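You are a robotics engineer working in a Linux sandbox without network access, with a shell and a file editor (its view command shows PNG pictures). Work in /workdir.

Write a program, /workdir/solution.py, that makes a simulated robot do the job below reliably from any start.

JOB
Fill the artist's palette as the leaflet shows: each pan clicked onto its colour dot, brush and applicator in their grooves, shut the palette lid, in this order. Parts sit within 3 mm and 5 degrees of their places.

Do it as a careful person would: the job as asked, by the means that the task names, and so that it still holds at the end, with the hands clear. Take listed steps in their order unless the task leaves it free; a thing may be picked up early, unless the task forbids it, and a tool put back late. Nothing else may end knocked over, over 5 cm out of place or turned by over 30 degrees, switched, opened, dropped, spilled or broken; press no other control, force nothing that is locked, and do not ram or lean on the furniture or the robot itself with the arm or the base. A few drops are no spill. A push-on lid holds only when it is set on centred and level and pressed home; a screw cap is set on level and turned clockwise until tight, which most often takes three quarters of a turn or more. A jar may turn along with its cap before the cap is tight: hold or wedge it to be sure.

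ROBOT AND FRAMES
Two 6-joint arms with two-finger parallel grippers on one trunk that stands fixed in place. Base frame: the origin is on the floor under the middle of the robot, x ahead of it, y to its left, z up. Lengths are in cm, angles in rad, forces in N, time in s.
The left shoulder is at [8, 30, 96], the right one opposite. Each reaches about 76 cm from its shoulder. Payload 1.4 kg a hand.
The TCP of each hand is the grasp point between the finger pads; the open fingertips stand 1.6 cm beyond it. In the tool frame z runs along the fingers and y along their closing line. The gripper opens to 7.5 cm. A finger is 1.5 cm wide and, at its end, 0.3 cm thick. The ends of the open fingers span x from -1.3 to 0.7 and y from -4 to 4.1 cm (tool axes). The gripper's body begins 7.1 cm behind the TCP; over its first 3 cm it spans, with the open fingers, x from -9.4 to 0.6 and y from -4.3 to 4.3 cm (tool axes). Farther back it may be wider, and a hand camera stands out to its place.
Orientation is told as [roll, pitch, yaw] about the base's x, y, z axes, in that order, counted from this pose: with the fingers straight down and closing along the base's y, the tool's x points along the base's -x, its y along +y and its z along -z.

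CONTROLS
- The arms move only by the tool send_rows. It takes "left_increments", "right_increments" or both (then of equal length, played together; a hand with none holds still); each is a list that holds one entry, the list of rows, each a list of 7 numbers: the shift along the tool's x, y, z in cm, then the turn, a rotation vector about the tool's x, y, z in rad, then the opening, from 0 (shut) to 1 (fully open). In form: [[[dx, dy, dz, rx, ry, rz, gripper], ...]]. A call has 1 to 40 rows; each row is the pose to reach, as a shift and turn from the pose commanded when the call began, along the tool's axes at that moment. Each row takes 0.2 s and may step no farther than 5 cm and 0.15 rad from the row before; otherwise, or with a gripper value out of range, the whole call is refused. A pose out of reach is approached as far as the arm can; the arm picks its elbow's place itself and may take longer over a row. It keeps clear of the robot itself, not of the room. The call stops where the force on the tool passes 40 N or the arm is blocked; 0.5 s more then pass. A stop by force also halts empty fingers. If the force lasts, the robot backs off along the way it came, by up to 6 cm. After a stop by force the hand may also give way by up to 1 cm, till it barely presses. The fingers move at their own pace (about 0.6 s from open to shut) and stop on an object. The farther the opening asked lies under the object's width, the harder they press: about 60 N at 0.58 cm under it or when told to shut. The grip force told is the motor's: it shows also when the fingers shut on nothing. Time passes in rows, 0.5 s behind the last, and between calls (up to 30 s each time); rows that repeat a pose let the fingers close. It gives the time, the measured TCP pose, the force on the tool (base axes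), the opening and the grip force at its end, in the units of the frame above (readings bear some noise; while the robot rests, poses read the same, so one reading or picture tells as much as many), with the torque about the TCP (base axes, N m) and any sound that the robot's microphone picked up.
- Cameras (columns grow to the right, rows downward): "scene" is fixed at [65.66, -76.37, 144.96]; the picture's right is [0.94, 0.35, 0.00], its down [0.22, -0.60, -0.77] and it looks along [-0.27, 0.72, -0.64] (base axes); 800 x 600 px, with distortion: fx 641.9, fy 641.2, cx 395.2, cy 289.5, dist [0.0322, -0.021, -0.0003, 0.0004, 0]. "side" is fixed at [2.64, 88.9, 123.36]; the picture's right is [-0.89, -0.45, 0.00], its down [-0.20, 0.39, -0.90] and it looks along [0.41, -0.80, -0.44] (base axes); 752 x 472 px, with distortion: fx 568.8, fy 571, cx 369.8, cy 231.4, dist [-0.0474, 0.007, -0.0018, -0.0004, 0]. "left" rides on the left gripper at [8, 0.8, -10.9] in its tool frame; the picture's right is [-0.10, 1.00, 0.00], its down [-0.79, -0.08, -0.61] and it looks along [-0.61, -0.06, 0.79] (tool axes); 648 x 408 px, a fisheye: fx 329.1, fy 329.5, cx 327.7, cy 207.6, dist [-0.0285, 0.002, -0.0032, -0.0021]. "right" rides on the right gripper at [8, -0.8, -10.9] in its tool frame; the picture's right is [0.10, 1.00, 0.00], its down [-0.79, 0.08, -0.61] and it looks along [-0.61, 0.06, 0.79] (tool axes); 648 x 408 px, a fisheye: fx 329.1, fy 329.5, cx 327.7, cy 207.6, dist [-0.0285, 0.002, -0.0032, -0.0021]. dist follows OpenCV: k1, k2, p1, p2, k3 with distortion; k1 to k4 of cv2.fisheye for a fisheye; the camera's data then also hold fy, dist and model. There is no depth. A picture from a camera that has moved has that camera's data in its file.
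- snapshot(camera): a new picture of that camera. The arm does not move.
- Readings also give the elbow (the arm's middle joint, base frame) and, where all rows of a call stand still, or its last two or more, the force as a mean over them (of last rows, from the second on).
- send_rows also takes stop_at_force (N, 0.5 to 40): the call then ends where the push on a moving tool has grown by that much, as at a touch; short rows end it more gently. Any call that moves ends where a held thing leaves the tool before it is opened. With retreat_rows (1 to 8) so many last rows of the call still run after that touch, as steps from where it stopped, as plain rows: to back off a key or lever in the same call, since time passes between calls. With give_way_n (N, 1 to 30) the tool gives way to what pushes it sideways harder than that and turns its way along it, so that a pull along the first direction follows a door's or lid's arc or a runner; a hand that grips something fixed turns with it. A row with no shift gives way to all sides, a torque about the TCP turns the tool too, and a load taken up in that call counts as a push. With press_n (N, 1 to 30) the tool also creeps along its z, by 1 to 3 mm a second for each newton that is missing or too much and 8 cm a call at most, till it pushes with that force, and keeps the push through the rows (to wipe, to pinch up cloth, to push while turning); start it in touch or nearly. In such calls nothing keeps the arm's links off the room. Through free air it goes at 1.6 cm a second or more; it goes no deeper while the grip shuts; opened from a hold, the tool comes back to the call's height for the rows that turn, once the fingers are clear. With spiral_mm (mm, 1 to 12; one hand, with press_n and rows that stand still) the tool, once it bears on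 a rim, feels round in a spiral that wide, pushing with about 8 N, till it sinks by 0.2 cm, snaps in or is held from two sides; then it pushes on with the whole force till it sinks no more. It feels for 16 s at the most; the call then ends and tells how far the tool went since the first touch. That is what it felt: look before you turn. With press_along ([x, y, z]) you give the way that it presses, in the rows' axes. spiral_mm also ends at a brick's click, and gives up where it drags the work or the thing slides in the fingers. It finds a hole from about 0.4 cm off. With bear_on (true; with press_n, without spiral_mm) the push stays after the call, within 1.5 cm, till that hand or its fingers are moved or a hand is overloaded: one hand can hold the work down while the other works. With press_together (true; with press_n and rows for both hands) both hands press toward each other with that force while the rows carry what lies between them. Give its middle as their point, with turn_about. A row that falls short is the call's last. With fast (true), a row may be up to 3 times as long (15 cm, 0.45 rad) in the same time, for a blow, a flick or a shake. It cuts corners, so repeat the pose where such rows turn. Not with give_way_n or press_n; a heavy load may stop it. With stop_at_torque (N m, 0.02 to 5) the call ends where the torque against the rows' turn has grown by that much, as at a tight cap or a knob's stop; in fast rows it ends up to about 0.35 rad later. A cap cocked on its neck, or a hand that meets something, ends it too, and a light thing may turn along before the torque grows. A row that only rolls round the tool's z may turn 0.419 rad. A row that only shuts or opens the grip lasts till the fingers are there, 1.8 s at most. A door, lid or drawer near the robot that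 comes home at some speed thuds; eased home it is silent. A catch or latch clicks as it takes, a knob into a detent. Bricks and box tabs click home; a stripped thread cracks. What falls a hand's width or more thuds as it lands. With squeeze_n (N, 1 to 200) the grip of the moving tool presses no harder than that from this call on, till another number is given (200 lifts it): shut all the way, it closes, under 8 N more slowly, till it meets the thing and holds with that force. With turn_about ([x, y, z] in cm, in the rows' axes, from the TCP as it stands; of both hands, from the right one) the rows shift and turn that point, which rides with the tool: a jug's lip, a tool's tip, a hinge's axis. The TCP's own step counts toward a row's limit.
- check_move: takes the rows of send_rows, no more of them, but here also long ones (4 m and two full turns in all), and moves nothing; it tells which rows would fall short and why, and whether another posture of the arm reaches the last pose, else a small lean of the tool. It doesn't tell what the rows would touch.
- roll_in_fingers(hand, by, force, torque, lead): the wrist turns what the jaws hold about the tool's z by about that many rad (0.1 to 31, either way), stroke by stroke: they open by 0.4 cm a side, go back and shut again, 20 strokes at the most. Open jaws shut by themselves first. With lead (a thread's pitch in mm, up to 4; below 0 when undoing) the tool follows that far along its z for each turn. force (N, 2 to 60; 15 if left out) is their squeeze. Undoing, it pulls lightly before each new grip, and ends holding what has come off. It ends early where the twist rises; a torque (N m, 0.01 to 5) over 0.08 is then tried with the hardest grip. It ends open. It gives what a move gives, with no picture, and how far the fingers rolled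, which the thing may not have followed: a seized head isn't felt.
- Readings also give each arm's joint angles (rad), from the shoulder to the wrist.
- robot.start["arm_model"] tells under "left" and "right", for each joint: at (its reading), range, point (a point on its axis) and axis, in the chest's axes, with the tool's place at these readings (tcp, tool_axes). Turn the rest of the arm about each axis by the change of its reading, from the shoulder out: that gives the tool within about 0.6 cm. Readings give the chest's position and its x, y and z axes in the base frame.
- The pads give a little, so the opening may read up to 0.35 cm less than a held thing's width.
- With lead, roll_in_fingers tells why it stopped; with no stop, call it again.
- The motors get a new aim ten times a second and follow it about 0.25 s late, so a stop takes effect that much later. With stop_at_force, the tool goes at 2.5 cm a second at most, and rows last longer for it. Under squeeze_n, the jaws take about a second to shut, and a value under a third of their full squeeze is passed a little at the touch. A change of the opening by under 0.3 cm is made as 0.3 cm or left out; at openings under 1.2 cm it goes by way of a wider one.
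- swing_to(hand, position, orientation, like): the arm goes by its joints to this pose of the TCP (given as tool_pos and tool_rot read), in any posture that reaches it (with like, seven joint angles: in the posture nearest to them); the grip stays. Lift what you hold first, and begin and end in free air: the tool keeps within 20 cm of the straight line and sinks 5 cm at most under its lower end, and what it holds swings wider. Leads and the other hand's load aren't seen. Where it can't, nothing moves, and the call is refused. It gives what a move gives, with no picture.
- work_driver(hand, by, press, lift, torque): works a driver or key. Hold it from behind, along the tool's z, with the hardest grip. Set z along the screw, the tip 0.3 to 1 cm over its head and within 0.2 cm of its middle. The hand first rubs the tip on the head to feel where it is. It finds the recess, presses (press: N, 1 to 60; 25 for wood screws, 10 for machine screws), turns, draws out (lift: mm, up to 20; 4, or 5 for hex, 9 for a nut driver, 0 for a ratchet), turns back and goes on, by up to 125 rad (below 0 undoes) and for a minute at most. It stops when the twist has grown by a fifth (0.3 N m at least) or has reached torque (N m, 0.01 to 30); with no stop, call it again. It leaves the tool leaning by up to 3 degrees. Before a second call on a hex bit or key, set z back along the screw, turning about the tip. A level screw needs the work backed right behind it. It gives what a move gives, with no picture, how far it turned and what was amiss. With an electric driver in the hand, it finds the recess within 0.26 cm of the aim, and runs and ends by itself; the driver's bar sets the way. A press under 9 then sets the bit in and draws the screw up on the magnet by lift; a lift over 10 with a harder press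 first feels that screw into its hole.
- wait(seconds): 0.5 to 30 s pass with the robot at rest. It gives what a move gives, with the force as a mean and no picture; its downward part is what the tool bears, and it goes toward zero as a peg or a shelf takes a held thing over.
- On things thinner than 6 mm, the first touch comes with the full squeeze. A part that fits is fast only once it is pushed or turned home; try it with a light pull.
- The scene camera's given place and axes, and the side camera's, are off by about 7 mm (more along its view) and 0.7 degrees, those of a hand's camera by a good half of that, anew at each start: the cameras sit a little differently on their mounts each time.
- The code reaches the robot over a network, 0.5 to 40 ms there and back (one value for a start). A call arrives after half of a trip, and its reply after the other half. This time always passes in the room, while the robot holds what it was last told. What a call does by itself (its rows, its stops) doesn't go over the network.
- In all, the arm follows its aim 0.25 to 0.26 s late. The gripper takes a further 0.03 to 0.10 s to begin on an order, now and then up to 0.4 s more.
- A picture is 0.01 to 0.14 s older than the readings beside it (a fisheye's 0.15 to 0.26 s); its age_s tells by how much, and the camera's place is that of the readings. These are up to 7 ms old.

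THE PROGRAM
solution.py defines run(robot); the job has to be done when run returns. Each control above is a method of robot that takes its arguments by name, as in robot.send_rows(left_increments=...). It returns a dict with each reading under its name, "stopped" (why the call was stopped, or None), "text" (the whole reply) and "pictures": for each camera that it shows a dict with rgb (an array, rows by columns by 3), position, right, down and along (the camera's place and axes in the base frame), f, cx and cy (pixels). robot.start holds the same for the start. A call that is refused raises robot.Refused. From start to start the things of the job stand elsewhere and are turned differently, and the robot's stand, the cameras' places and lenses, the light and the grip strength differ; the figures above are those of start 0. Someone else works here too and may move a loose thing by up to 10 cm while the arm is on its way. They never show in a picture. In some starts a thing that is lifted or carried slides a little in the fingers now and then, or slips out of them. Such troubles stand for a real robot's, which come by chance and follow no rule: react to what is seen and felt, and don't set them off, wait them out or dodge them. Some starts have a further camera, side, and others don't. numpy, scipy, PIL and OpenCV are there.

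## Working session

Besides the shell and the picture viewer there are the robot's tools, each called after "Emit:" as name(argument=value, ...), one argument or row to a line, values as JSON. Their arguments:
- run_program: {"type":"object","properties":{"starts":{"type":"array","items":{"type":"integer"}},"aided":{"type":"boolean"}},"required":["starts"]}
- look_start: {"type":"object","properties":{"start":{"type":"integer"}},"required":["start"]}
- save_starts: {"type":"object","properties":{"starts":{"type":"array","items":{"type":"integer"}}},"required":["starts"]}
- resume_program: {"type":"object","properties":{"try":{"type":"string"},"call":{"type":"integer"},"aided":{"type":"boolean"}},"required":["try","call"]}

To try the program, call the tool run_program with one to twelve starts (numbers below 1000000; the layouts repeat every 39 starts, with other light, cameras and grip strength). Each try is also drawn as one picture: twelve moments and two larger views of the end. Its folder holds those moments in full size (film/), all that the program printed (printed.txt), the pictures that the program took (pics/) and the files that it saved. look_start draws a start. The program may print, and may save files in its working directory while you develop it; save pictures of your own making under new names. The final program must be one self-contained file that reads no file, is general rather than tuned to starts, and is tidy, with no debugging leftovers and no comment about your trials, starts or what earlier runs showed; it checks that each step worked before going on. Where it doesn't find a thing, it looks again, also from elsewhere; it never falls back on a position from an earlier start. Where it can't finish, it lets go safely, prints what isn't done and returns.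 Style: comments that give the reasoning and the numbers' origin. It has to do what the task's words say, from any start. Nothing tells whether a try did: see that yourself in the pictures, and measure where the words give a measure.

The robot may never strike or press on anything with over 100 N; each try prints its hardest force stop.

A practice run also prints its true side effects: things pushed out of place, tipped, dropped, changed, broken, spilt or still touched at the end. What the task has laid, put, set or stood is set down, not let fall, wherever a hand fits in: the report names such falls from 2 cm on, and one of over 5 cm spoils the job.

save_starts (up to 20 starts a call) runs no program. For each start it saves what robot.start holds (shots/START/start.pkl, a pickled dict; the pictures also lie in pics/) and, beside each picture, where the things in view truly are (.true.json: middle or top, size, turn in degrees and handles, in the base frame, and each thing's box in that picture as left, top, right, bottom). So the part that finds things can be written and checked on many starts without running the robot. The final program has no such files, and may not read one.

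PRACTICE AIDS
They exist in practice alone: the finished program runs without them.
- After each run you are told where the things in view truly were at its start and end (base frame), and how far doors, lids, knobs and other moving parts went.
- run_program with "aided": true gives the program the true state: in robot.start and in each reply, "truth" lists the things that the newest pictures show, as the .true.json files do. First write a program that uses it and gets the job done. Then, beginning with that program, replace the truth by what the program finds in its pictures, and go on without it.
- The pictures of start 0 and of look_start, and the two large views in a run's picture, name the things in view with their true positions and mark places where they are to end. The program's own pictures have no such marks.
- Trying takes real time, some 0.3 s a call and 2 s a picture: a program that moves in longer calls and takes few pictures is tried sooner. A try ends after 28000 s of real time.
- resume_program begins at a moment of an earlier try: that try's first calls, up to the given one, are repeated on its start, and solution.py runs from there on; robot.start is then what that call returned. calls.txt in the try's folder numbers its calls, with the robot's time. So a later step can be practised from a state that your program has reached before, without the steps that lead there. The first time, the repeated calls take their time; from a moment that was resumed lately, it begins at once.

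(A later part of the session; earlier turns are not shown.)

```bash
cd /workdir; cat w/src/b_vision.py
```

```text
# ---------------------------------------------------------------------- vision

class View:
    """A picture with the place and axes (right, down, along) of its camera."""

    def __init__(self, picture, position, axes, hidden=None):
        self.picture, self.position, self.axes = picture, position, axes
        self.rgb = np.asarray(picture["rgb"], np.float32)
        self.hidden = np.zeros(self.rgb.shape[:2], np.uint8) if hidden is None else hidden

    def moved(self, step):
        """The view after a shift step[:3] and a turn step[3:] of its camera."""
        return View(self.picture, self.position + step[:3], turn_matrix(step[3:]) @ self.axes, self.hidden)

    def project(self, points):
        """Pixels of points, by OpenCV's two lens models."""
        x, y, z = np.moveaxis((points - self.position) @ self.axes, -1, 0)
        k = self.picture["dist"]
        if self.picture["model"] == "fisheye":
            r = np.hypot(x, y) + 1e-9
            t = np.arctan2(r, z)
            t2 = np.minimum(t * t, 1.5)
            scale = t * (1 + t2 * (k[0] + t2 * (k[1] + t2 * (k[2] + t2 * k[3])))) / r
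            a, b = x * scale, y * scale
        else:
            x, y = x / np.maximum(z, 1e-3), y / np.maximum(z, 1e-3)
            r2 = np.minimum(x * x + y * y, 1.0)
            scale = 1 + r2 * (k[0] + r2 * (k[1] + r2 * k[4]))
            a = x * scale + 2 * k[2] * x * y + k[3] * (r2 + 2 * x * x)
            b = y * scale + 2 * k[3] * x * y + k[2] * (r2 + 2 * y * y)
        p = self.picture
        return np.stack([p["f"] * a + p["cx"], p["fy"] * b + p["cy"]], -1)

    def shows(self, pixels):
        """Which pixels lie in the picture, inside a fisheye's circle, and are not hidden."""
        height, width = self.hidden.shape
        u, v = pixels[..., 0], pixels[..., 1]
        good = (u > 4) & (u < width - 5) & (v > 4) & (v < height - 5)
        if self.picture["model"] == "fisheye":
            good &= np.hypot(u - self.picture["cx"], v - self.picture["cy"]) < 0.94 * self.picture["f"]
        rows, columns = np.clip(v, 0, height - 1).astype(int), np.clip(u, 0, width - 1).astype(int)
        return good & (self.hidden[rows, columns] == 0)

    def colours(self, pixels):
        return sample(self.rgb, pixels)

    def hide(self, corners, margin=4):
        """Mark the convex body with these corners, and a margin in pixels, as hidden."""
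        between = (corners[:, None] + corners[None]).reshape(-1, 3) / 2    # a fisheye bends edges
        hull = cv2.convexHull(np.round(self.project(between)).astype(np.int32))
        cv2.fillConvexPoly(self.hidden, hull, 1)
        if margin:
            cv2.polylines(self.hidden, [hull], True, 1, 2 * margin)


def as_told(picture, origin):
    """The view with its camera where the robot says, seen from this origin in the base frame."""
    axes = Rotation.from_matrix(np.stack([picture[k] for k in ("right", "down", "along")], 1)).as_matrix()
    return View(picture, picture["position"] - origin, axes)


def balanced(picture, cast):
    """A picture with its camera's colour cast taken out."""
    return dict(picture, rgb=(picture["rgb"] / cast).astype(np.float32))


def sample(image, pixels):
    """An image's values at an array of (column, row) positions, interpolated."""
    maps = pixels.reshape(-1, pixels.shape[-2], 2).astype(np.float32)
    values = cv2.remap(image, maps, None, cv2.INTER_LINEAR, borderMode=cv2.BORDER_REPLICATE)
    return values.reshape(pixels.shape[:-1] + image.shape[2:])


def grid(area, z, step):
    """Points over an area at a height: rows run along x, columns along y."""
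    x, y = np.meshgrid(np.arange(area[0], area[1], step), np.arange(area[2], area[3], step), indexing="ij")
    return np.stack([x, y, np.full_like(x, z)], -1)


def find_edges(view, points, normals, contrasts, reach):
    """Search across a model's edges, reach pixels either way, for the picture's.

    contrasts are the directions in RGB in which the colour changes outward.
    Gives the edges' normals in the picture, the edge pixels, and which were found.
    """
    pixels = view.project(points)
    along = unit(view.project(points + 0.01 * np.cross(UP, normals)) - pixels)
    across = along[:, ::-1] * [1, -1]
    across *= np.sign(np.sum(across * (view.project(points + 0.01 * normals) - pixels), 1))[:, None]
    steps = np.arange(-reach - 1.5, reach + 1.6, 0.5)
    lines = pixels[:, None] + steps[:, None] * across[:, None]
    # Four lines side by side take the grain out.
    colours = view.colours(lines[:, None] + np.arange(-1.5, 2)[:, None, None] * along[:, None, None]).mean(1)
    profile = np.einsum("nsc,nc->ns", colours, contrasts)
    rise = profile[:, 4:] - profile[:, :-4]
    steps = steps[2:-2]
    best = 1 + np.argmax(rise[:, 1:-1] * (1 - 0.3 * (steps[1:-1] / reach) ** 2), 1)
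    before, peak, after = (rise[np.arange(len(best)), best + i] for i in (-1, 0, 1))
    offset = steps[best] + 0.25 * np.clip((after - before) / np.maximum(2 * peak - before - after, 1e-6), -1, 1)
    edges = pixels + offset[:, None] * across
    # A rise of 4 grey levels is about three times what is left of the grain.
    return across, edges, (peak > 4) & (peak >= np.maximum(before, after)) & view.shows(edges)


def fit_edges(view, predict, edges_of, spread, reaches):
    """Move a model onto the picture's edges, by robust Gauss-Newton steps.

    predict(x) gives the view and the points for parameters x, edges_of(x) the
    normals and contrasts, spread the parameters' prior standard deviations.
    Gives x, the picture's information matrix and gradient, and which edges fit.
    """
    x = np.zeros(len(spread))
    for reach in reaches:
        now, points = predict(x)
        across, edges, found = find_edges(now, points, *edges_of(x), reach)

        def misses(trial):
            seen_from, moved_points = predict(trial)
            return np.sum(across * (edges - seen_from.project(moved_points)), 1)

        slope = np.stack([(misses(x) - misses(x + 1e-4 * e)) / 1e-4 for e in np.eye(len(x))], 1)
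        for scale in (0.8, 0.4, 0.25, 0.25):
            miss = misses(x)
            # Neighbouring edge points err together, so each counts as good to 0.6 px only.
            weight = found / (1 + (miss / (scale * reach)) ** 2) ** 2 / 0.6 ** 2
            information, gradient = slope.T @ (weight[:, None] * slope), slope.T @ (weight * miss)
            step = np.linalg.solve(information + np.diag(spread ** -2.0), gradient - x / spread ** 2)
            x = x + step
    return x, information, gradient - information @ step, found & (np.abs(misses(x)) < 0.9)


BRIGHTER = unit(np.ones(3))
WHITE = np.array([1.41, 1.36, 1.29])    # the palette's colour over the table's


def face_contrast(part):
    """The colour change from a part's face to its metal rim, or to the table.

    Rims may be lit or shaded, so it is mainly the loss of hue that marks the edge.
    The darker a face, the more its brightness counts too; a black one has nothing else.
    """
    hue = part.colour - unit(WHITE) * (part.colour @ unit(WHITE))
    darkness = max(0, 1 - part.colour.mean())
    return BRIGHTER if np.linalg.norm(hue) < 0.08 else unit(0.3 * darkness * BRIGHTER - unit(hue))


def face_outline(part, place, eye):
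    """The edge of a part's coloured face as a camera at eye sees it, in the part's axes."""
    points, normals = part.kind.face.outline(0.25)
    points = points + part.kind.height * UP
    if not part.kind.pan:
        # A stick's sides have its colour too, so its outline is where the sight grazes its rounded edges.
        _, y, z = (eye - place[:3]) @ rot(2, place[3])
        grazed = normals[:, 1:2] * unit(np.array([0, z, -y]))
        flat = part.kind.face.width / 2 - STICK_ROUNDING
        sides = points * [1, 0, 0.5] + STICK_ROUNDING * grazed + flat * np.clip(8 * grazed, -1, 1)
        points = np.where(normals[:, 1:2] != 0, sides, points - 0.1 * UP)
    return points, normals


def palette_edges(view, parts):
    """The palette's edges that this view shows: rims, dots, seated pans and the plate."""
    sets = []

    def add(points, normals, place, contrast, keep=slice(None)):
        points, normals = put(points, place)[keep], (normals @ rot(2, place[3]).T)[keep]
        sets.append((points, normals, np.tile(contrast, (len(points), 1))))

    def crossing(points, z):
        """Where the lines of sight to these points pass height z."""
        rays = view.position - points
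        return points + rays * np.maximum((z - points[:, 2:]) / rays[:, 2:], 0)

    for part in parts:
        if not part.done:
            points, normals = part.kind.well.outline(0.4)
            add(points + WELL_DEPTH * UP, normals, part.home, BRIGHTER)
        if part.kind.pan and part.done:
            points, normals = part.kind.face.outline(0.4)
            add(points + part.kind.height * UP, normals, part.home, face_contrast(part))
        elif part.kind.pan:
            points, normals = Shape(2 * DOT_RADIUS, 2 * DOT_RADIUS, True).outline(0.25)
            points = points + (WELL_DEPTH + DOT_Z) * UP
            in_sight = distance_to(part.kind.well, part.home, crossing(put(points, part.home), 0)) < -0.15
            add(points, normals, part.home, unit(0.9 * WHITE - part.colour), in_sight)
    # The plate's edge is sharp only where the camera looks out over it, not onto its white side.
    middle = np.array([np.mean(PLATE[:2]), np.mean(PLATE[2:]), 0, 0])
    points, normals = Shape(PLATE[1] - PLATE[0], PLATE[3] - PLATE[2]).outline(0.8)
    outward = np.sum((put(points, middle) - view.position) * normals, 1) > 1
    add(points, normals, middle, -BRIGHTER, outward & (normals[:, 0] < 0.5))

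    points, normals, contrasts = (np.concatenate(a) for a in zip(*sets))
    keep = view.shows(view.project(points)) & (unit(view.position - points)[:, 2] > 0.3)
    for part in parts:
        if part.done:
            top = part.kind.height - WELL_DEPTH
            for z in (top / 2, top):
                keep &= (points[:, 2] > 0) | (distance_to(part.kind.body, part.home, crossing(points, z)) > 0.15)
    return points[keep], normals[keep], contrasts[keep]


def fit_palette(view, parts, spread, reaches):
    """Correct a view's camera by the palette's edges.

    Gives the corrected view, the correction that the picture alone asks for with
    its covariance, and the share of the expected edges that were found in place.
    """
    points, normals, contrasts = palette_edges(view, parts)
    if len(points) < 40:
        return view, None, None, 0.0
    x, information, gradient, good = fit_edges(
        view, lambda x: (view.moved(x), points), lambda x: (normals, contrasts), np.repeat(spread, 3), reaches)
    covariance = np.linalg.inv(information + np.diag(np.repeat([3.0, 0.2], 3) ** -2.0))
    return view.moved(x), x + covariance @ gradient, covariance, good.mean()


def palette_template(parts, step, filled=False):
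    points = grid(FIXTURE, 0.0, step / 5)
    image = np.where(within(PLATE, points)[..., None], WHITE, 0.45)
    for part in parts:
        image[distance_to(part.kind.well, part.home, points) < 0] = 0.75 * WHITE
        if part.done or filled:
            image[distance_to(part.kind.face, part.home, points) < 0] = part.colour
        elif part.kind.pan:
            image[np.linalg.norm(points[..., :2] - part.home[:2], axis=-1) < DOT_RADIUS] = part.colour
    return cv2.resize(image.astype(np.float32), None, fx=0.2, fy=0.2, interpolation=cv2.INTER_AREA)


def search_palette(view, parts, reach, heights, yaws):
    """Find the palette by its whole pattern, up to reach from where it is expected.

    Gives the view shifted and turned to match, and the correlation reached.
    """
    step = 0.25
    template = palette_template(parts, step)
    area = np.add(FIXTURE, [-reach, reach, -reach, reach])
    best, best_score = view, -1.0
    for height in heights:
        for yaw in yaws:
            turned = view.moved(np.r_[rot(2, yaw) @ view.position - view.position + height * UP, yaw * UP])
            pixels = turned.project(grid(area, -0.1, step))
            image = turned.colours(pixels)
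            image[~turned.shows(pixels)] = np.median(image)
            scores = cv2.matchTemplate(image, template, cv2.TM_CCOEFF_NORMED)
            if scores.max() > best_score:
                shift = (np.array(np.unravel_index(scores.argmax(), scores.shape)) - 0.4) * step - reach
                best, best_score = turned.moved(np.r_[-shift, 0, 0, 0, 0]), scores.max()
    return best, best_score


def locate_leaflet(views, parts):
    """The x of the leaflet's foot and the y of its right edge, or None.

    Its last panel shows the filled palette at 0.37 of its size, with the pink well
    5.8 cm up the board and 9.4 cm from the edge. Only at the board's true distance
    do all views put that drawing in the same place.
    """
    scale, step, reach = 0.37, 0.5, 36
    template = palette_template(parts, step, filled=True)[4:-4, 5:-5]
    drawing = grid(np.add(FIXTURE, [0, 0, -reach, reach]), 0, step) * scale + [5.8, 6, 0]
    board = drawing[..., ::-1] @ rot(1, LEAFLET_LEAN).T
    found = []
    for foot in np.arange(11, 19, 0.3):
        pixels = [view.project(board + [foot, 0, TABLE_Z]) for view in views]
        shown = np.array([view.shows(p) for view, p in zip(views, pixels)], np.float32)[..., None]
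        images = np.array([view.colours(p) for view, p in zip(views, pixels)])
        images -= [cv2.GaussianBlur(image, (0, 0), 8) for image in images]
        scores = cv2.matchTemplate((images * shown).sum(0) / (shown.sum(0) + 0.5), template, cv2.TM_CCOEFF_NORMED)
        column = np.unravel_index(scores.argmax(), scores.shape)[1]
        found.append((scores.max(), foot, 6 - 9.4 + scale * ((column - 4.6) * step - reach)))
    dev(f"leaflet {np.array(max(found))}")  #dev
    return max(found)[1:] if max(found)[0] > 0.4 else None


def on_lid(points, angles):
    """Points given from the hinge with the lid shut, for each of these angles."""
    return HINGE + points @ np.swapaxes(rot(1, angles), -1, -2)


def locate_lid(views):
    """The angle that puts the lid's gold clasp where the views show it, or None.

    The clasp is 5 cm long, and the white frame beside it goes on past both its ends.
    """
    angles = np.radians(np.arange(-3, 135, 0.25))
    clasp = on_lid(CLASP + np.outer([-2, -1.2, -0.4, 0.4, 1.2, 2], [0, 1, 0]), angles)
    frame = on_lid(CLASP + [0.6, 0, 0] + np.outer([-9, -7, -5, -3.2, 3.2, 5, 7, 9], [0, 1, 0]), angles)
    scores = np.zeros(len(angles))
    for view in views:
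        gold, white = (tones(view.colours(view.project(points)) / 150) for points in (clasp, frame))
        # Gold has more red than green, and by far the least blue.
        vivid = np.sort(gold[..., 2] - 2 * np.abs(gold[..., 1] - 0.4 * gold[..., 2]), 1)[:, 1]
        plain = np.sort(np.linalg.norm(white[..., 1:], axis=-1), 1)[:, -2]
        scores += view.shows(view.project(clasp)).all(1) * np.clip(vivid - plain, 0, 0.5)
    dev(f"  clasp {np.degrees(angles[scores.argmax()]):.1f} score {scores.max():.2f}")  #dev
    near = np.abs(angles - angles[scores.argmax()]) < 0.12
    dev(f"  rival {np.degrees(angles[(scores * ~near).argmax()]):.1f} {scores[~near].max():.2f}", 2)  #dev
    # A line of sight may cross the clasp's arc twice, so the best angle must be well ahead of all others.
    if scores.max() < scores[~near].max() + 0.15:
        return None
    return angles[near & (scores >= 0.6 * scores.max())].mean()


def locate_fingertips(views, opening):
    """Pixels of the two fingertips, from views (in tool axes) with the same opening.

    The fingers are dark in every picture while the background changes, so the
    brighter pictures, pixel by pixel, leave their clean silhouette.
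    """
    silhouette = np.percentile([v.rgb.mean(-1) for v in views], 75, axis=0).astype(np.float32)
    fine = dict(views[0].picture, rgb=np.zeros(np.multiply(silhouette.shape, 4), np.float32))
    fine.update({key: 4 * fine[key] + centre for key, centre in (("f", 0), ("fy", 0), ("cx", 1.5), ("cy", 1.5))})
    drawn = View(fine, views[0].position, views[0].axes)
    for piece in finger_pieces(opening):
        drawn.hide(piece, 0)
    model = cv2.resize(1 - drawn.hidden.astype(np.float32), None, fx=0.25, fy=0.25, interpolation=cv2.INTER_AREA)
    found = []
    for expected in views[0].project(fingertips(opening)):
        u, v = np.round(expected).astype(int)
        reach = 45                      # pixels; the mount's error of some 5 mm makes about 15
        scores = cv2.matchTemplate(silhouette[v - 10 - reach:v + 20 + reach, u - 20 - reach:u + 20 + reach],
                                   model[v - 10:v + 20, u - 20:u + 20], cv2.TM_CCOEFF_NORMED)
        scores = cv2.resize(scores, None, fx=8, fy=8, interpolation=cv2.INTER_CUBIC)
        if scores.max() < 0.8:
            return None
        found.append(expected + (np.array(np.unravel_index(scores.argmax(), scores.shape)[::-1]) - 3.5) / 8 - reach)
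    return np.array(found)


def fingertips(opening):
    return np.array([[TIP_CORNER, -opening / 2, 1.6], [TIP_CORNER, opening / 2, 1.6]])
```

```bash
cd /workdir; cat w/src/c_detect.py w/src/d_arm.py
```

```text
# ----------------------------------------------------------- recognising parts

def colour_cast(view):
    """A camera's colour cast, from the white between the palette's wells."""
    pixels = view.project(np.array([(x, y, 0) for x in (-6.3, -2.1, 2.1) for y in (-2.1, -6.3, -10.5, -15.0)]))
    colours = view.colours(pixels)[view.shows(pixels)]
    colours = colours[colours.max(1) < 250] if (colours.max(1) < 250).any() else colours    # glare clips
    cast = np.median(colours, 0) / WHITE if len(colours) else np.ones(3)
    return cast / cast.mean()


def tones(ratios):
    """Log brightness, red over green and green over blue: shade changes only the first."""
    logs = np.log(np.maximum(ratios, 0) + 0.08)
    return np.stack([logs.mean(-1), logs[..., 0] - logs[..., 1], logs[..., 1] - logs[..., 2]], -1)


def hand_shade(view, points):
    """By how much (log) the hand, 14 cm ahead of its camera, may darken a face more than its ground."""
    return 0.05 + 0.9 * np.exp(-np.linalg.norm(points - view.position - 14 * view.axes[:, 2], axis=-1) / 4.5)


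def mismatch(tone, part, shade, brightness_spread=0.08):
    """How many standard deviations a tone lies from a part's own.

    Glare and the lid's pane wash a colour out by a third or so, but keep its hue.
    """
    own = tones(part.colour)
    strength = np.linalg.norm(own[1:])
    kept = np.clip(1 + (tone - own)[..., 1:] @ own[1:] / (strength ** 2 + 0.01), 0.6, 1.15)
    hue = np.linalg.norm(tone[..., 1:] - kept[..., None] * own[1:], axis=-1) / (0.025 + 0.04 * strength)
    brighter = tone[..., 0] - own[0]
    brightness = (brighter - np.clip(brighter, -shade, part.kind.gloss)) / brightness_spread
    return np.sqrt(hue ** 2 + ((1 - kept) / 0.2) ** 2 + brightness ** 2)


def sharpness(view, points, normal=UP):
    """Pixels per cm on a surface at these points, in the foreshortened direction."""
    rays = view.position - points
    return view.picture["f"] * (rays @ normal) / np.sum(rays * rays, -1)


def slide_stick(view, part, place, reach):
    """A stick's place after sliding it along its length onto its band, and the band's contrast.

    The stick's own ends would be mixed up with those of its groove.
    """
    start, end, change = part.kind.band
    shifts = np.arange(-reach, reach, 0.02)
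    score = 0
    for edge, inward in ((start, 1), (end, -1)):
        for depth in (-0.3, -0.2, -0.1, -0.05, 0.05, 0.1, 0.2, 0.3):
            points = np.array([[(edge + inward * depth + shift, y, -0.1) for shift in shifts] for y in (-0.2, 0, 0.2)])
            colours = view.colours(view.project(put(points, place, part.kind.height))).mean(0)
            score = score + np.sign(depth) * colours @ change / 8
    return np.r_[put(np.array([shifts[score.argmax()], 0, 0]), place), place[3]], score.max()


def fit_part(view, part, place, spread, reaches):
    """Refine a part's place on its face's edge; spread is for its x, y, z and yaw.

    Gives the place and the share of the unhidden outline that was found on it.
    """
    points, normals = face_outline(part, place, view.position)
    if not part.kind.pan:
        points, normals = points[normals[:, 0] == 0], normals[normals[:, 0] == 0]
    shown = view.shows(view.project(put(points, place)))
    if shown.sum() < 8:
        return place, 0.0
    contrasts = np.tile(face_contrast(part), (shown.sum(), 1))
    x, _, _, good = fit_edges(view, lambda x: (view, put(points[shown], place + x)),
                              lambda x: (normals[shown] @ rot(2, place[3] + x[3]).T, contrasts),
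                              np.array(spread), reaches)
    place = place + x
    if not part.kind.pan:
        place, _ = slide_stick(view, part, place, 2.0)
    return place, good.mean()


def face_share(view, part, place):
    """How much of a face's edge shows, and how much of that has its colour just inside but not outside."""
    points, normals = face_outline(part, place, view.position)
    inside, outside = (view.project(put(points + d * normals, place)) for d in (-0.35, 0.35))
    shown = view.shows(inside) & view.shows(outside)
    if shown.sum() < 8:
        return 0.0, 0.0
    inside, outside = (tones(view.colours(p)[shown] / 150) for p in (inside, outside))
    # A stick's top and sides are lit differently, so brightness says less there.
    weights = [0.6 if part.kind.pan else 0.3, 1, 1]
    inside, outside = (np.linalg.norm((t - np.median(inside, 0)) * weights, axis=1) for t in (inside, outside))
    return shown.mean(), np.mean((inside < 0.6 * np.median(outside)) & (outside > 0.45 * np.median(outside)))


def face_tone(view, part, place):
    """The tone of a part's face against the ground round it, and how far that ground is from grey."""
    face = part.kind.face
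    inner = np.concatenate([face.outline(0.4, grow)[0] for grow in (0.1 - 0.45 * face.width, -0.25 * face.width)])
    ring = put(part.kind.body.outline(0.5, 1.4)[0], place)
    pixels = view.project(ring)
    shown = view.shows(pixels)
    if shown.sum() < 6:
        return np.zeros(3), np.inf
    ground = (view.colours(pixels) / np.where(within(PLATE, ring)[:, None], WHITE, 1))[shown]
    # The darker half of the ring holds the part's own side and shadow, wells and the nest.
    ground = np.median(ground[ground.sum(1) >= np.median(ground.sum(1))], 0)
    face = np.median(view.colours(view.project(put(inner, place, part.kind.height))), 0)
    return tones(face / ground), np.linalg.norm(tones(ground / ground.mean())[1:])


def has_ferrule(view, place):
    spots = np.array([(x, y, 0.8) for x in np.linspace(*BRUSH.band[:2], 6)[1:-1] for y in (-0.3, 0, 0.3)])
    red, green, blue = view.colours(view.project(put(spots, place))).T
    return np.mean((red + 5 > green) & (green > 1.25 * blue + 5)) > 0.3


@dataclass
class Sighting:
    kind: Kind
    place: np.ndarray
    tone: np.ndarray
    shade: float
    quality: float                      # about the pixels per cm that it was seen with


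def confirm(view, part, place, look_alikes=(), expected=False):
    """Test a hunch about a part: its outline must be there, and its or a look-alike's colour inside.

    Less will do where the part is expected, for the hand may hide and shade it there.
    """
    wide = max(2.0, 0.6 * view.picture["f"] / np.linalg.norm(view.position - place[:3]))    # 0.6 cm in pixels
    place, edges = fit_part(view, part, place, (0.5, 0.5, 0.001, 0.2), (wide, wide, 3, 2, 2))
    shown, share = face_share(view, part, place)
    tone, tint = face_tone(view, part, place)
    shade = hand_shade(view, place[:3] + UP)
    dev_note(edges=edges, shown=shown, share=share, tone=tone, m=None if tone is None else min(mismatch(tone, p, shade) for p in [part, *look_alikes]), place=place)  #dev
    # A disc on a half hidden blusher's end comes to 0.9 of the share with 0.6 shown.
    least_shown, least_share = (0.4, 0.45) if expected else (0.72, 0.92 if part.kind.pan else 0.7)
    # A face that is cocked, or seen at a slant, misses its model's edge by a pixel or two.
    least_edges = 0.15 if expected and share > 0.85 else 0.35
    if shown < least_shown or share < least_share or edges < least_edges or tint > (0.25 if expected else 0.1):
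        return None
    if min(mismatch(tone, other, shade) for other in [part, *look_alikes]) > (4.5 if expected else 3.3):
        return None
    if part.kind is BRUSH and not has_ferrule(view, place):
        return None
    return Sighting(part.kind, place, tone, shade, sharpness(view, place[:3]) * shown * share / (1 + 4 * shade ** 2))


def find_parts(view, parts, area=TABLE, on_palette=False):
    """Everything in a view that has the shape, and roughly the colour, of one of these parts."""
    step, floor = 0.2, ON_PALETTE_Z if on_palette else TABLE_Z
    points = grid(np.add(area, [-7, 7, -7, 7]), floor + 1.0, step)
    pixels = view.project(points)
    # Under 20 degrees or 2.5 pixels a cm a pan's face is too thin a sliver to tell.
    usable = view.shows(pixels) & (unit(view.position - points)[..., 2] > 0.33) & (sharpness(view, points) > 2.5)
    usable &= within(area, points) & within(TABLE, points) & (within(FIXTURE, points, 0.3) == on_palette)
    if usable.sum() < 200:
        return []
    image = cv2.GaussianBlur(view.colours(pixels), (0, 0), 0.8)
    grey = np.median(image[usable]) / (WHITE.mean() if on_palette else 1)
    tone, shade = tones(image / grey).astype(np.float32), 1.5 * hand_shade(view, points)
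    features = tone * np.float32([0.5, 1, 1])
    found = []
    # Larger shapes first, since a disc also fits into a blusher's end.
    for kind in (BRUSH, BLUSHER, APPLICATOR, EYE_SHADOW):
        own = [part for part in parts if part.kind is kind]
        if not own:
            continue
        misses = np.array([mismatch(tone[::2, ::2], part, shade[::2, ::2], 0.2) for part in own])
        cells = np.argwhere(usable[::2, ::2] & (misses.min(0) < 3.5)) * 2
        cells = cells[::1 + len(cells) // 6000]
        if not len(cells):
            continue
        face = Shape(kind.face.length, kind.face.width, kind.face.round)
        inner = np.concatenate([face.outline(0.7, -0.35)[0], np.zeros((1, 3))])
        outer = face.outline(0.7, 0.45 if kind.pan else 0.8)[0]
        yaws = np.zeros(1) if face.round else np.arange(0, np.pi, np.pi / (36 if kind is BRUSH else 18))
        scores = []
        for yaw in yaws:
            inside, outside = (sample(features, (cells[:, None] + (p @ rot(2, yaw).T)[:, :2] / step)[..., ::-1])
                               for p in (inner, outer))
            middle = inside.mean(1, keepdims=True)
            # Even inside, and different on most of the way round.
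            scores.append(np.percentile(np.linalg.norm(outside - middle, axis=-1), 25, axis=1)
                          - 1.5 * np.linalg.norm(inside - middle, axis=-1).mean(1))
        scores, best_yaws = np.max(scores, 0), yaws[np.argmax(scores, 0)]
        centres = points[cells[:, 0], cells[:, 1]]
        for other in found:
            scores[distance_to(other.kind.body, other.place, centres) < 0.2] = 0
        for _ in range(len(own) + 6):
            i = scores.argmax()
            if scores[i] < 0.02:
                break
            part = own[misses[:, cells[i, 0] // 2, cells[i, 1] // 2].argmin()]
            middle = np.array([*centres[i, :2], floor, best_yaws[i]])
            scores[distance_to(face, middle, centres) < 0.5] = 0
            for half_turn in (0, np.pi) if kind is BRUSH else (0,):
                place = middle + [0, 0, 0, half_turn]
                place[:3] = put(np.array([-kind.face.shift, 0, 0]), place)
                found += filter(None, [confirm(view, part, place, own)])

    def is_side(sighting):
        """Seen from low down, a pan's grey side looks like a dark pan in front of it."""
        ray = sighting.place[:3] + sighting.kind.height * UP - view.position
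        lower = view.position + ray * (1 - 0.6 / ray[2])
        return any(distance_to(other.kind.body, other.place, lower) < 0.2 for other in found if other.kind.pan and other is not sighting)

    return [sighting for sighting in found if not is_side(sighting)]


def name_sightings(sightings, last_places):
    """Share sightings out among parts, by colour and by where each lay before. Gives {part: sighting}."""
    kept, parts = [], list(last_places)
    for sighting in sorted(sightings, key=lambda s: (s.kind is not BLUSHER, -s.quality)):
        if all(distance_to(k.kind.body, k.place, sighting.place) > 0.3 for k in kept):
            kept.append(sighting)
    refused = 4.0 ** 2
    costs = np.full((len(parts), len(kept) + len(parts)), refused)
    for i, (part, before) in enumerate(last_places.items()):
        for j, sighting in enumerate(kept):
            stayed = before is not None and np.linalg.norm((sighting.place - before)[:2]) < 1.5
            match = mismatch(sighting.tone, part, sighting.shade) ** 2 + 8 / sighting.quality - 9 * stayed
            costs[i, j] = match if sighting.kind is part.kind else 1e3
    return {parts[i]: kept[j] for i, j in zip(*linear_sum_assignment(costs)) if costs[i, j] < refused}
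# ------------------------------------------------------------------------ arms

# A pose is x, y, z of the point between the fingertips, then yaw, tilt and roll.
# With yaw along the arm's heading, tilt leans the fingers outward, which lengthens
# the reach; the closing line stays level as long as roll is zero.
TIP = np.array([0.0, 0.0, 1.6])
POSE_WEIGHTS = np.array([1, 1, 1, 25, 25, 25])     # about how far a rad moves the wrist
FULL_OPENING = 7.5
# The joints stick by up to half a degree. Those that a descent does not turn are
# swung this far before each stop, so that they always stick on the same side.
SWING = np.array([0.016, 0, 0, 0, 0.016, 0.016])
STIFFNESS = np.array([8000, 7500, 7500, 1200, 1200, 1000])     # N cm per rad, from pushes on the table


def pose_axes(poses):
    return rot(2, poses[..., 3]) @ rot(1, -poses[..., 4]) @ FINGERS_DOWN @ rot(2, poses[..., 5])


def raised(pose, height):
    return pose + np.multiply.outer(height, [0, 0, 1, 0, 0, 0])


def span(a, b):
    return np.linalg.norm((b - a) * POSE_WEIGHTS, axis=-1)


def line(a, b, step):
    """Poses from a (left out) to b, at most step apart."""
    return np.linspace(a, b, 1 + max(1, int(np.ceil(span(a, b) / step - 1e-6))))[1:]


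def weight_moments(q):
    """The moments (N m) of the arm's own weight about joints 2 to 5, for rough link masses."""
    a, b, c = link_pitches(q)
    hand = rot(1, c) @ rot(0, q[..., 4]) @ rot(2, q[..., 5]) @ (np.array([-4, 0, -11]) - WRIST)
    wrist = 1.15 * WRIST_LINK * np.sin(c) + 0.75 * hand[..., 0]
    elbow = wrist + 2.11 * FOREARM * np.sin(b)
    return 0.0981 * np.stack([elbow + 3.25 * UPPER_ARM * np.sin(a), elbow, wrist, -0.75 * hand[..., 1] * np.cos(c)], -1)


class Calibration:
    """Where an arm's hand and camera truly are for given joint readings."""

    # The unknowns and their spread: joint offsets, the base's shift and lean,
    # the camera's shift and turn on its mount, and the sag per N m of joints 2 to 5.
    SPREAD = np.r_[[0.05] * 6, 2, 2, 2, 0.008, 0.02, [0.4] * 3, [0.007] * 3, 0.001, 0.002, 0.005, 0.01]
    USUAL_SAG = np.array([0.0007, 0, 0.01, 0.021])

    def __init__(self, side, origin):
        self.base = BASES[side] - origin
        sign = 1 if side == "left" else -1          # the mount is as the robot's description gives it
        along = unit(np.array([-0.609, -0.06 * sign, 0.791]))
        right = unit(np.cross(along, [1, 0.098 * sign, 0]))
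        self.nominal = np.array([8.01, 0.8 * sign, -10.97]), np.stack([right, np.cross(along, right), along], 1)
        self.x = np.zeros(len(self.SPREAD))
        self.fixes = []                 # joint readings, camera place and axes, weights
        self.tips = None                # a picture, and the open fingertips' pixels in it

    def sag(self, q):
        return np.insert(weight_moments(q) * (self.USUAL_SAG + self.x[17:]), [0, 4], 0, axis=-1)

    def stand(self):
        return self.base + self.x[6:9], turn_matrix(np.r_[self.x[9:11], 0])

    def mount(self):
        """The camera's place and axes in tool axes."""
        return self.nominal[0] + self.x[11:14], turn_matrix(self.x[14:17]) @ self.nominal[1]

    def tool(self, q):
        base, lean = self.stand()
        tcp, axes = forward(q + self.x[:6] + self.sag(q + self.x[:6]))
        return base + tcp @ lean.T, lean @ axes

    def camera(self, q):
        (tcp, axes), (place, turn) = self.tool(q), self.mount()
        return tcp + axes @ place, axes @ turn

    def eyes(self, poses):
        """Where the camera is at these poses."""
        return poses[..., :3] + pose_axes(poses) @ (self.mount()[0] - TIP)

    def joints(self, poses):
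        """The joint readings at which the hand truly has these poses."""
        base, lean = self.stand()
        axes = pose_axes(poses)
        q = inverse((poses[..., :3] - axes @ TIP - base) @ lean, lean.T @ axes)
        return q - self.sag(q) - self.x[:6]

    def add(self, q, view, covariance):
        """Take in where a picture of the palette put the camera, and fit all anew."""
        # Play in the gears leaves 0.3 mm and 0.001 rad that no model explains.
        covariance = covariance + np.diag(np.repeat([0.03, 0.001], 3) ** 2)
        self.fixes.append((q, view.position, view.axes, np.linalg.inv(np.linalg.cholesky(covariance))))
        self.fit()

    def fit(self):
        q, positions, axes, weights = (np.array(a) for a in zip(*self.fixes))

        def misses(scaled):
            self.x = scaled * self.SPREAD
            position, turn = self.camera(q)
            errors = np.c_[positions - position, turn_vector(axes @ turn.transpose(0, 2, 1))]
            tips = []
            if self.tips:
                tips = View(self.tips[0], *self.mount()).project(fingertips(FULL_OPENING)) - self.tips[1]
            return np.r_[np.einsum("nij,nj->ni", weights, errors).ravel(), np.ravel(tips), scaled]

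        self.x = least_squares(misses, self.x / self.SPREAD, loss="soft_l1", f_scale=2, x_scale="jac").x * self.SPREAD


class Arm:
    """Moves one arm to true poses, and keeps track of what it was last told."""

    def __init__(self, robot, side):
        self.robot, self.side = robot, side
        self.model = None               # set once the palette is found
        self.pose = None                # the pose last aimed at
        self.opening = FULL_OPENING
        self.load = np.zeros((0, 3))    # the corners of what it holds, in tool axes
        self.lag = np.zeros(6)          # how far the joints stop short after a slow descent
        self.heard = ""                 # the sounds since this was last cleared
        self.in_step = True             # whether the command below is exactly the robot's
        self.cast = np.ones(3)          # its camera's colour cast
        self.read(robot.start)
        self.command = forward(self.q)

    def read(self, reply):
        axes = Rotation.from_euler("xyz", reply[self.side + "_tool_rot"]).as_matrix() @ FINGERS_DOWN
        self.q = inverse(reply[self.side + "_tool_pos"] - BASES[self.side], axes)
        self.posture = list(reply[self.side + "_joint angles"])
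        self.gap = reply[self.side + "_opening"]
        self.heard += str(reply.get("heard", ""))
        dev_reply(self, reply)  #dev

    def actual(self):
        """The pose last aimed at, with the position and yaw that the joints have truly reached."""
        tcp, axes = self.model.tool(self.q)
        turned = turn_vector(axes @ pose_axes(self.pose).T)[2]
        return np.r_[tcp + axes @ TIP, self.pose[3] + turned, self.pose[4:]]

    def swing(self, tcp, axes):
        """Go to a reading given outright, which also makes the command known exactly."""
        angles = Rotation.from_matrix(axes @ FINGERS_DOWN).as_euler("xyz")
        self.read(self.robot.swing_to(hand=self.side, position=(tcp + BASES[self.side]).tolist(),
                                      orientation=angles.tolist(), like=self.posture))
        self.command, self.in_step = (tcp, axes), True

    def send(self, joints, **options):
        """Play rows of joint angles. A stop leaves the hand where the robot has put it."""
        path = np.concatenate([inverse(*self.command)[None], np.clip(joints, JOINT_LOW, JOINT_HIGH)])
        tcp, axes = forward(path)
        # Split what is longer than a row may be: 5 cm and 0.15 rad, less a reserve.
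        sizes = np.maximum(np.linalg.norm(np.diff(tcp, axis=0), axis=1) / 4,
                           np.linalg.norm(turn_vector(axes[:-1].transpose(0, 2, 1) @ axes[1:]), axis=1) / 0.125)
        joints = np.concatenate([np.linspace(a, b, 2 + int(size))[1:] for a, b, size in zip(path, path[1:], sizes)])
        # Twenty rows turn by less than pi, so the rows' rotation vectors stay continuous.
        for chunk in np.array_split(joints, 1 + (len(joints) - 1) // 20):
            (tcp, axes), (last_tcp, last_axes) = forward(chunk), self.command
            rows = np.c_[(tcp - last_tcp) @ last_axes, turn_vector(last_axes.T @ axes),
                         np.full(len(chunk), min(1, self.opening / FULL_OPENING))]
            reply = self.robot.send_rows(**{self.side + "_increments": [rows.tolist()]}, **options)
            self.read(reply)
            self.command = tcp[-1], axes[-1]
            trouble = reply["stopped"] or next((reply[key] for key in reply if "out of reach" in key), None)
            if trouble:
                self.command, self.in_step = forward(self.q), False
                raise Setback(f"the {self.side} arm did not get there: {trouble}")

    def move(self, poses, offsets=0):
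        """Go through poses, with these offsets on the joints. After a stop, the pose is the nearest of them."""
        poses = np.array([self.pose, *poses])
        joints = self.model.joints(poses)
        try:
            self.send(joints[1:] + self.lag + offsets)
            self.pose = poses[-1]
        except Setback:
            self.pose = poses[np.linalg.norm(joints - self.q, axis=1).argmin()]
            raise

    def grip(self, opening, squeeze=25):
        """Open or shut; a row that does nothing else lasts till the fingers are there."""
        self.opening = opening
        self.send(inverse(*self.command)[None], squeeze_n=squeeze)

    def settle(self, pose, way=(), rise=1.2, tolerance=np.inf, lever=0.0):
        """Come down slowly on a pose, after these poses, and hop till it is met within tolerance.

        Friction stops the joints some millimetres short, but by the same amount
        each time if they arrive in the same way, so the shortfall is added on.
        An error in yaw counts as it shows at this lever from the fingertips.
        """
        aim = self.model.joints(pose)
        for _ in range(5):
            steps = int(np.ceil(rise / 0.25))
            descent = raised(pose, rise * np.r_[[1] * 5, np.linspace(1, 0, steps + 1)[1:], 0, 0])
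            before, way = way if len(way) else line(self.pose, raised(pose, rise), 1.5), ()
            self.move([*before, *descent], -np.outer(np.pad([0.5, 1, 1, 0.6, 0.25], (len(before), steps + 2)), SWING))
            shortfall = np.clip(aim - self.q, -0.015, 0.015)
            self.lag = np.clip(self.lag + shortfall, -0.03, 0.03)
            dev(f"  settle err {(self.actual() - pose)[:4] * [1, 1, 1, 57.3]} lag {np.degrees(self.lag)}", 2)  #dev
            if np.linalg.norm((self.actual() - pose)[:4] * [1, 1, 0.6, lever]) < tolerance:
                break

    @contextmanager
    def pushing(self, force):
        """Press straight down, by 3 N a row, and ease off at the end. The joints act as springs."""
        rest = inverse(*self.command)
        tcp, axes = forward(rest + 1e-4 * np.eye(7, 6, -1))
        heights = (tcp + axes @ TIP)[:, 2]
        full = rest - force * (heights[1:] - heights[0]) / 1e-4 / STIFFNESS
        steps = int(np.ceil(force / 3))
        self.send(np.r_[np.linspace(rest, full, steps + 1)[1:], [full, full]])
        yield
        self.send(np.linspace(full, rest, steps // 2 + 2)[1:])

    def view(self, picture, q, gap):
        """A picture of this arm's camera, placed by the calibration, with the hand masked."""
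        picture = balanced(picture, self.cast)
        in_hand = View(picture, *self.model.mount())
        # Until the fingertips are located, the mount's error shifts them by some 15 pixels.
        for piece in [*finger_pieces(gap), RAIL]:
            in_hand.hide(piece, 5 if self.model.tips else 16)
        return View(picture, *self.model.camera(q), in_hand.hidden)

    def look(self):
        reply = self.robot.snapshot(camera=self.side)
        picture = reply["pictures"][self.side]
        self.heard += str(reply.get("heard", ""))
        dev_picture(self, picture)  #dev
        if reply.get("heard"): dev(f"HEARD in snapshot {reply['heard']}")  #dev
        # A held part's face shows right up to the pads, so the mask keeps back from them.
        return self.view(picture, self.q, self.gap + (0.9 if len(self.load) else 0))
```

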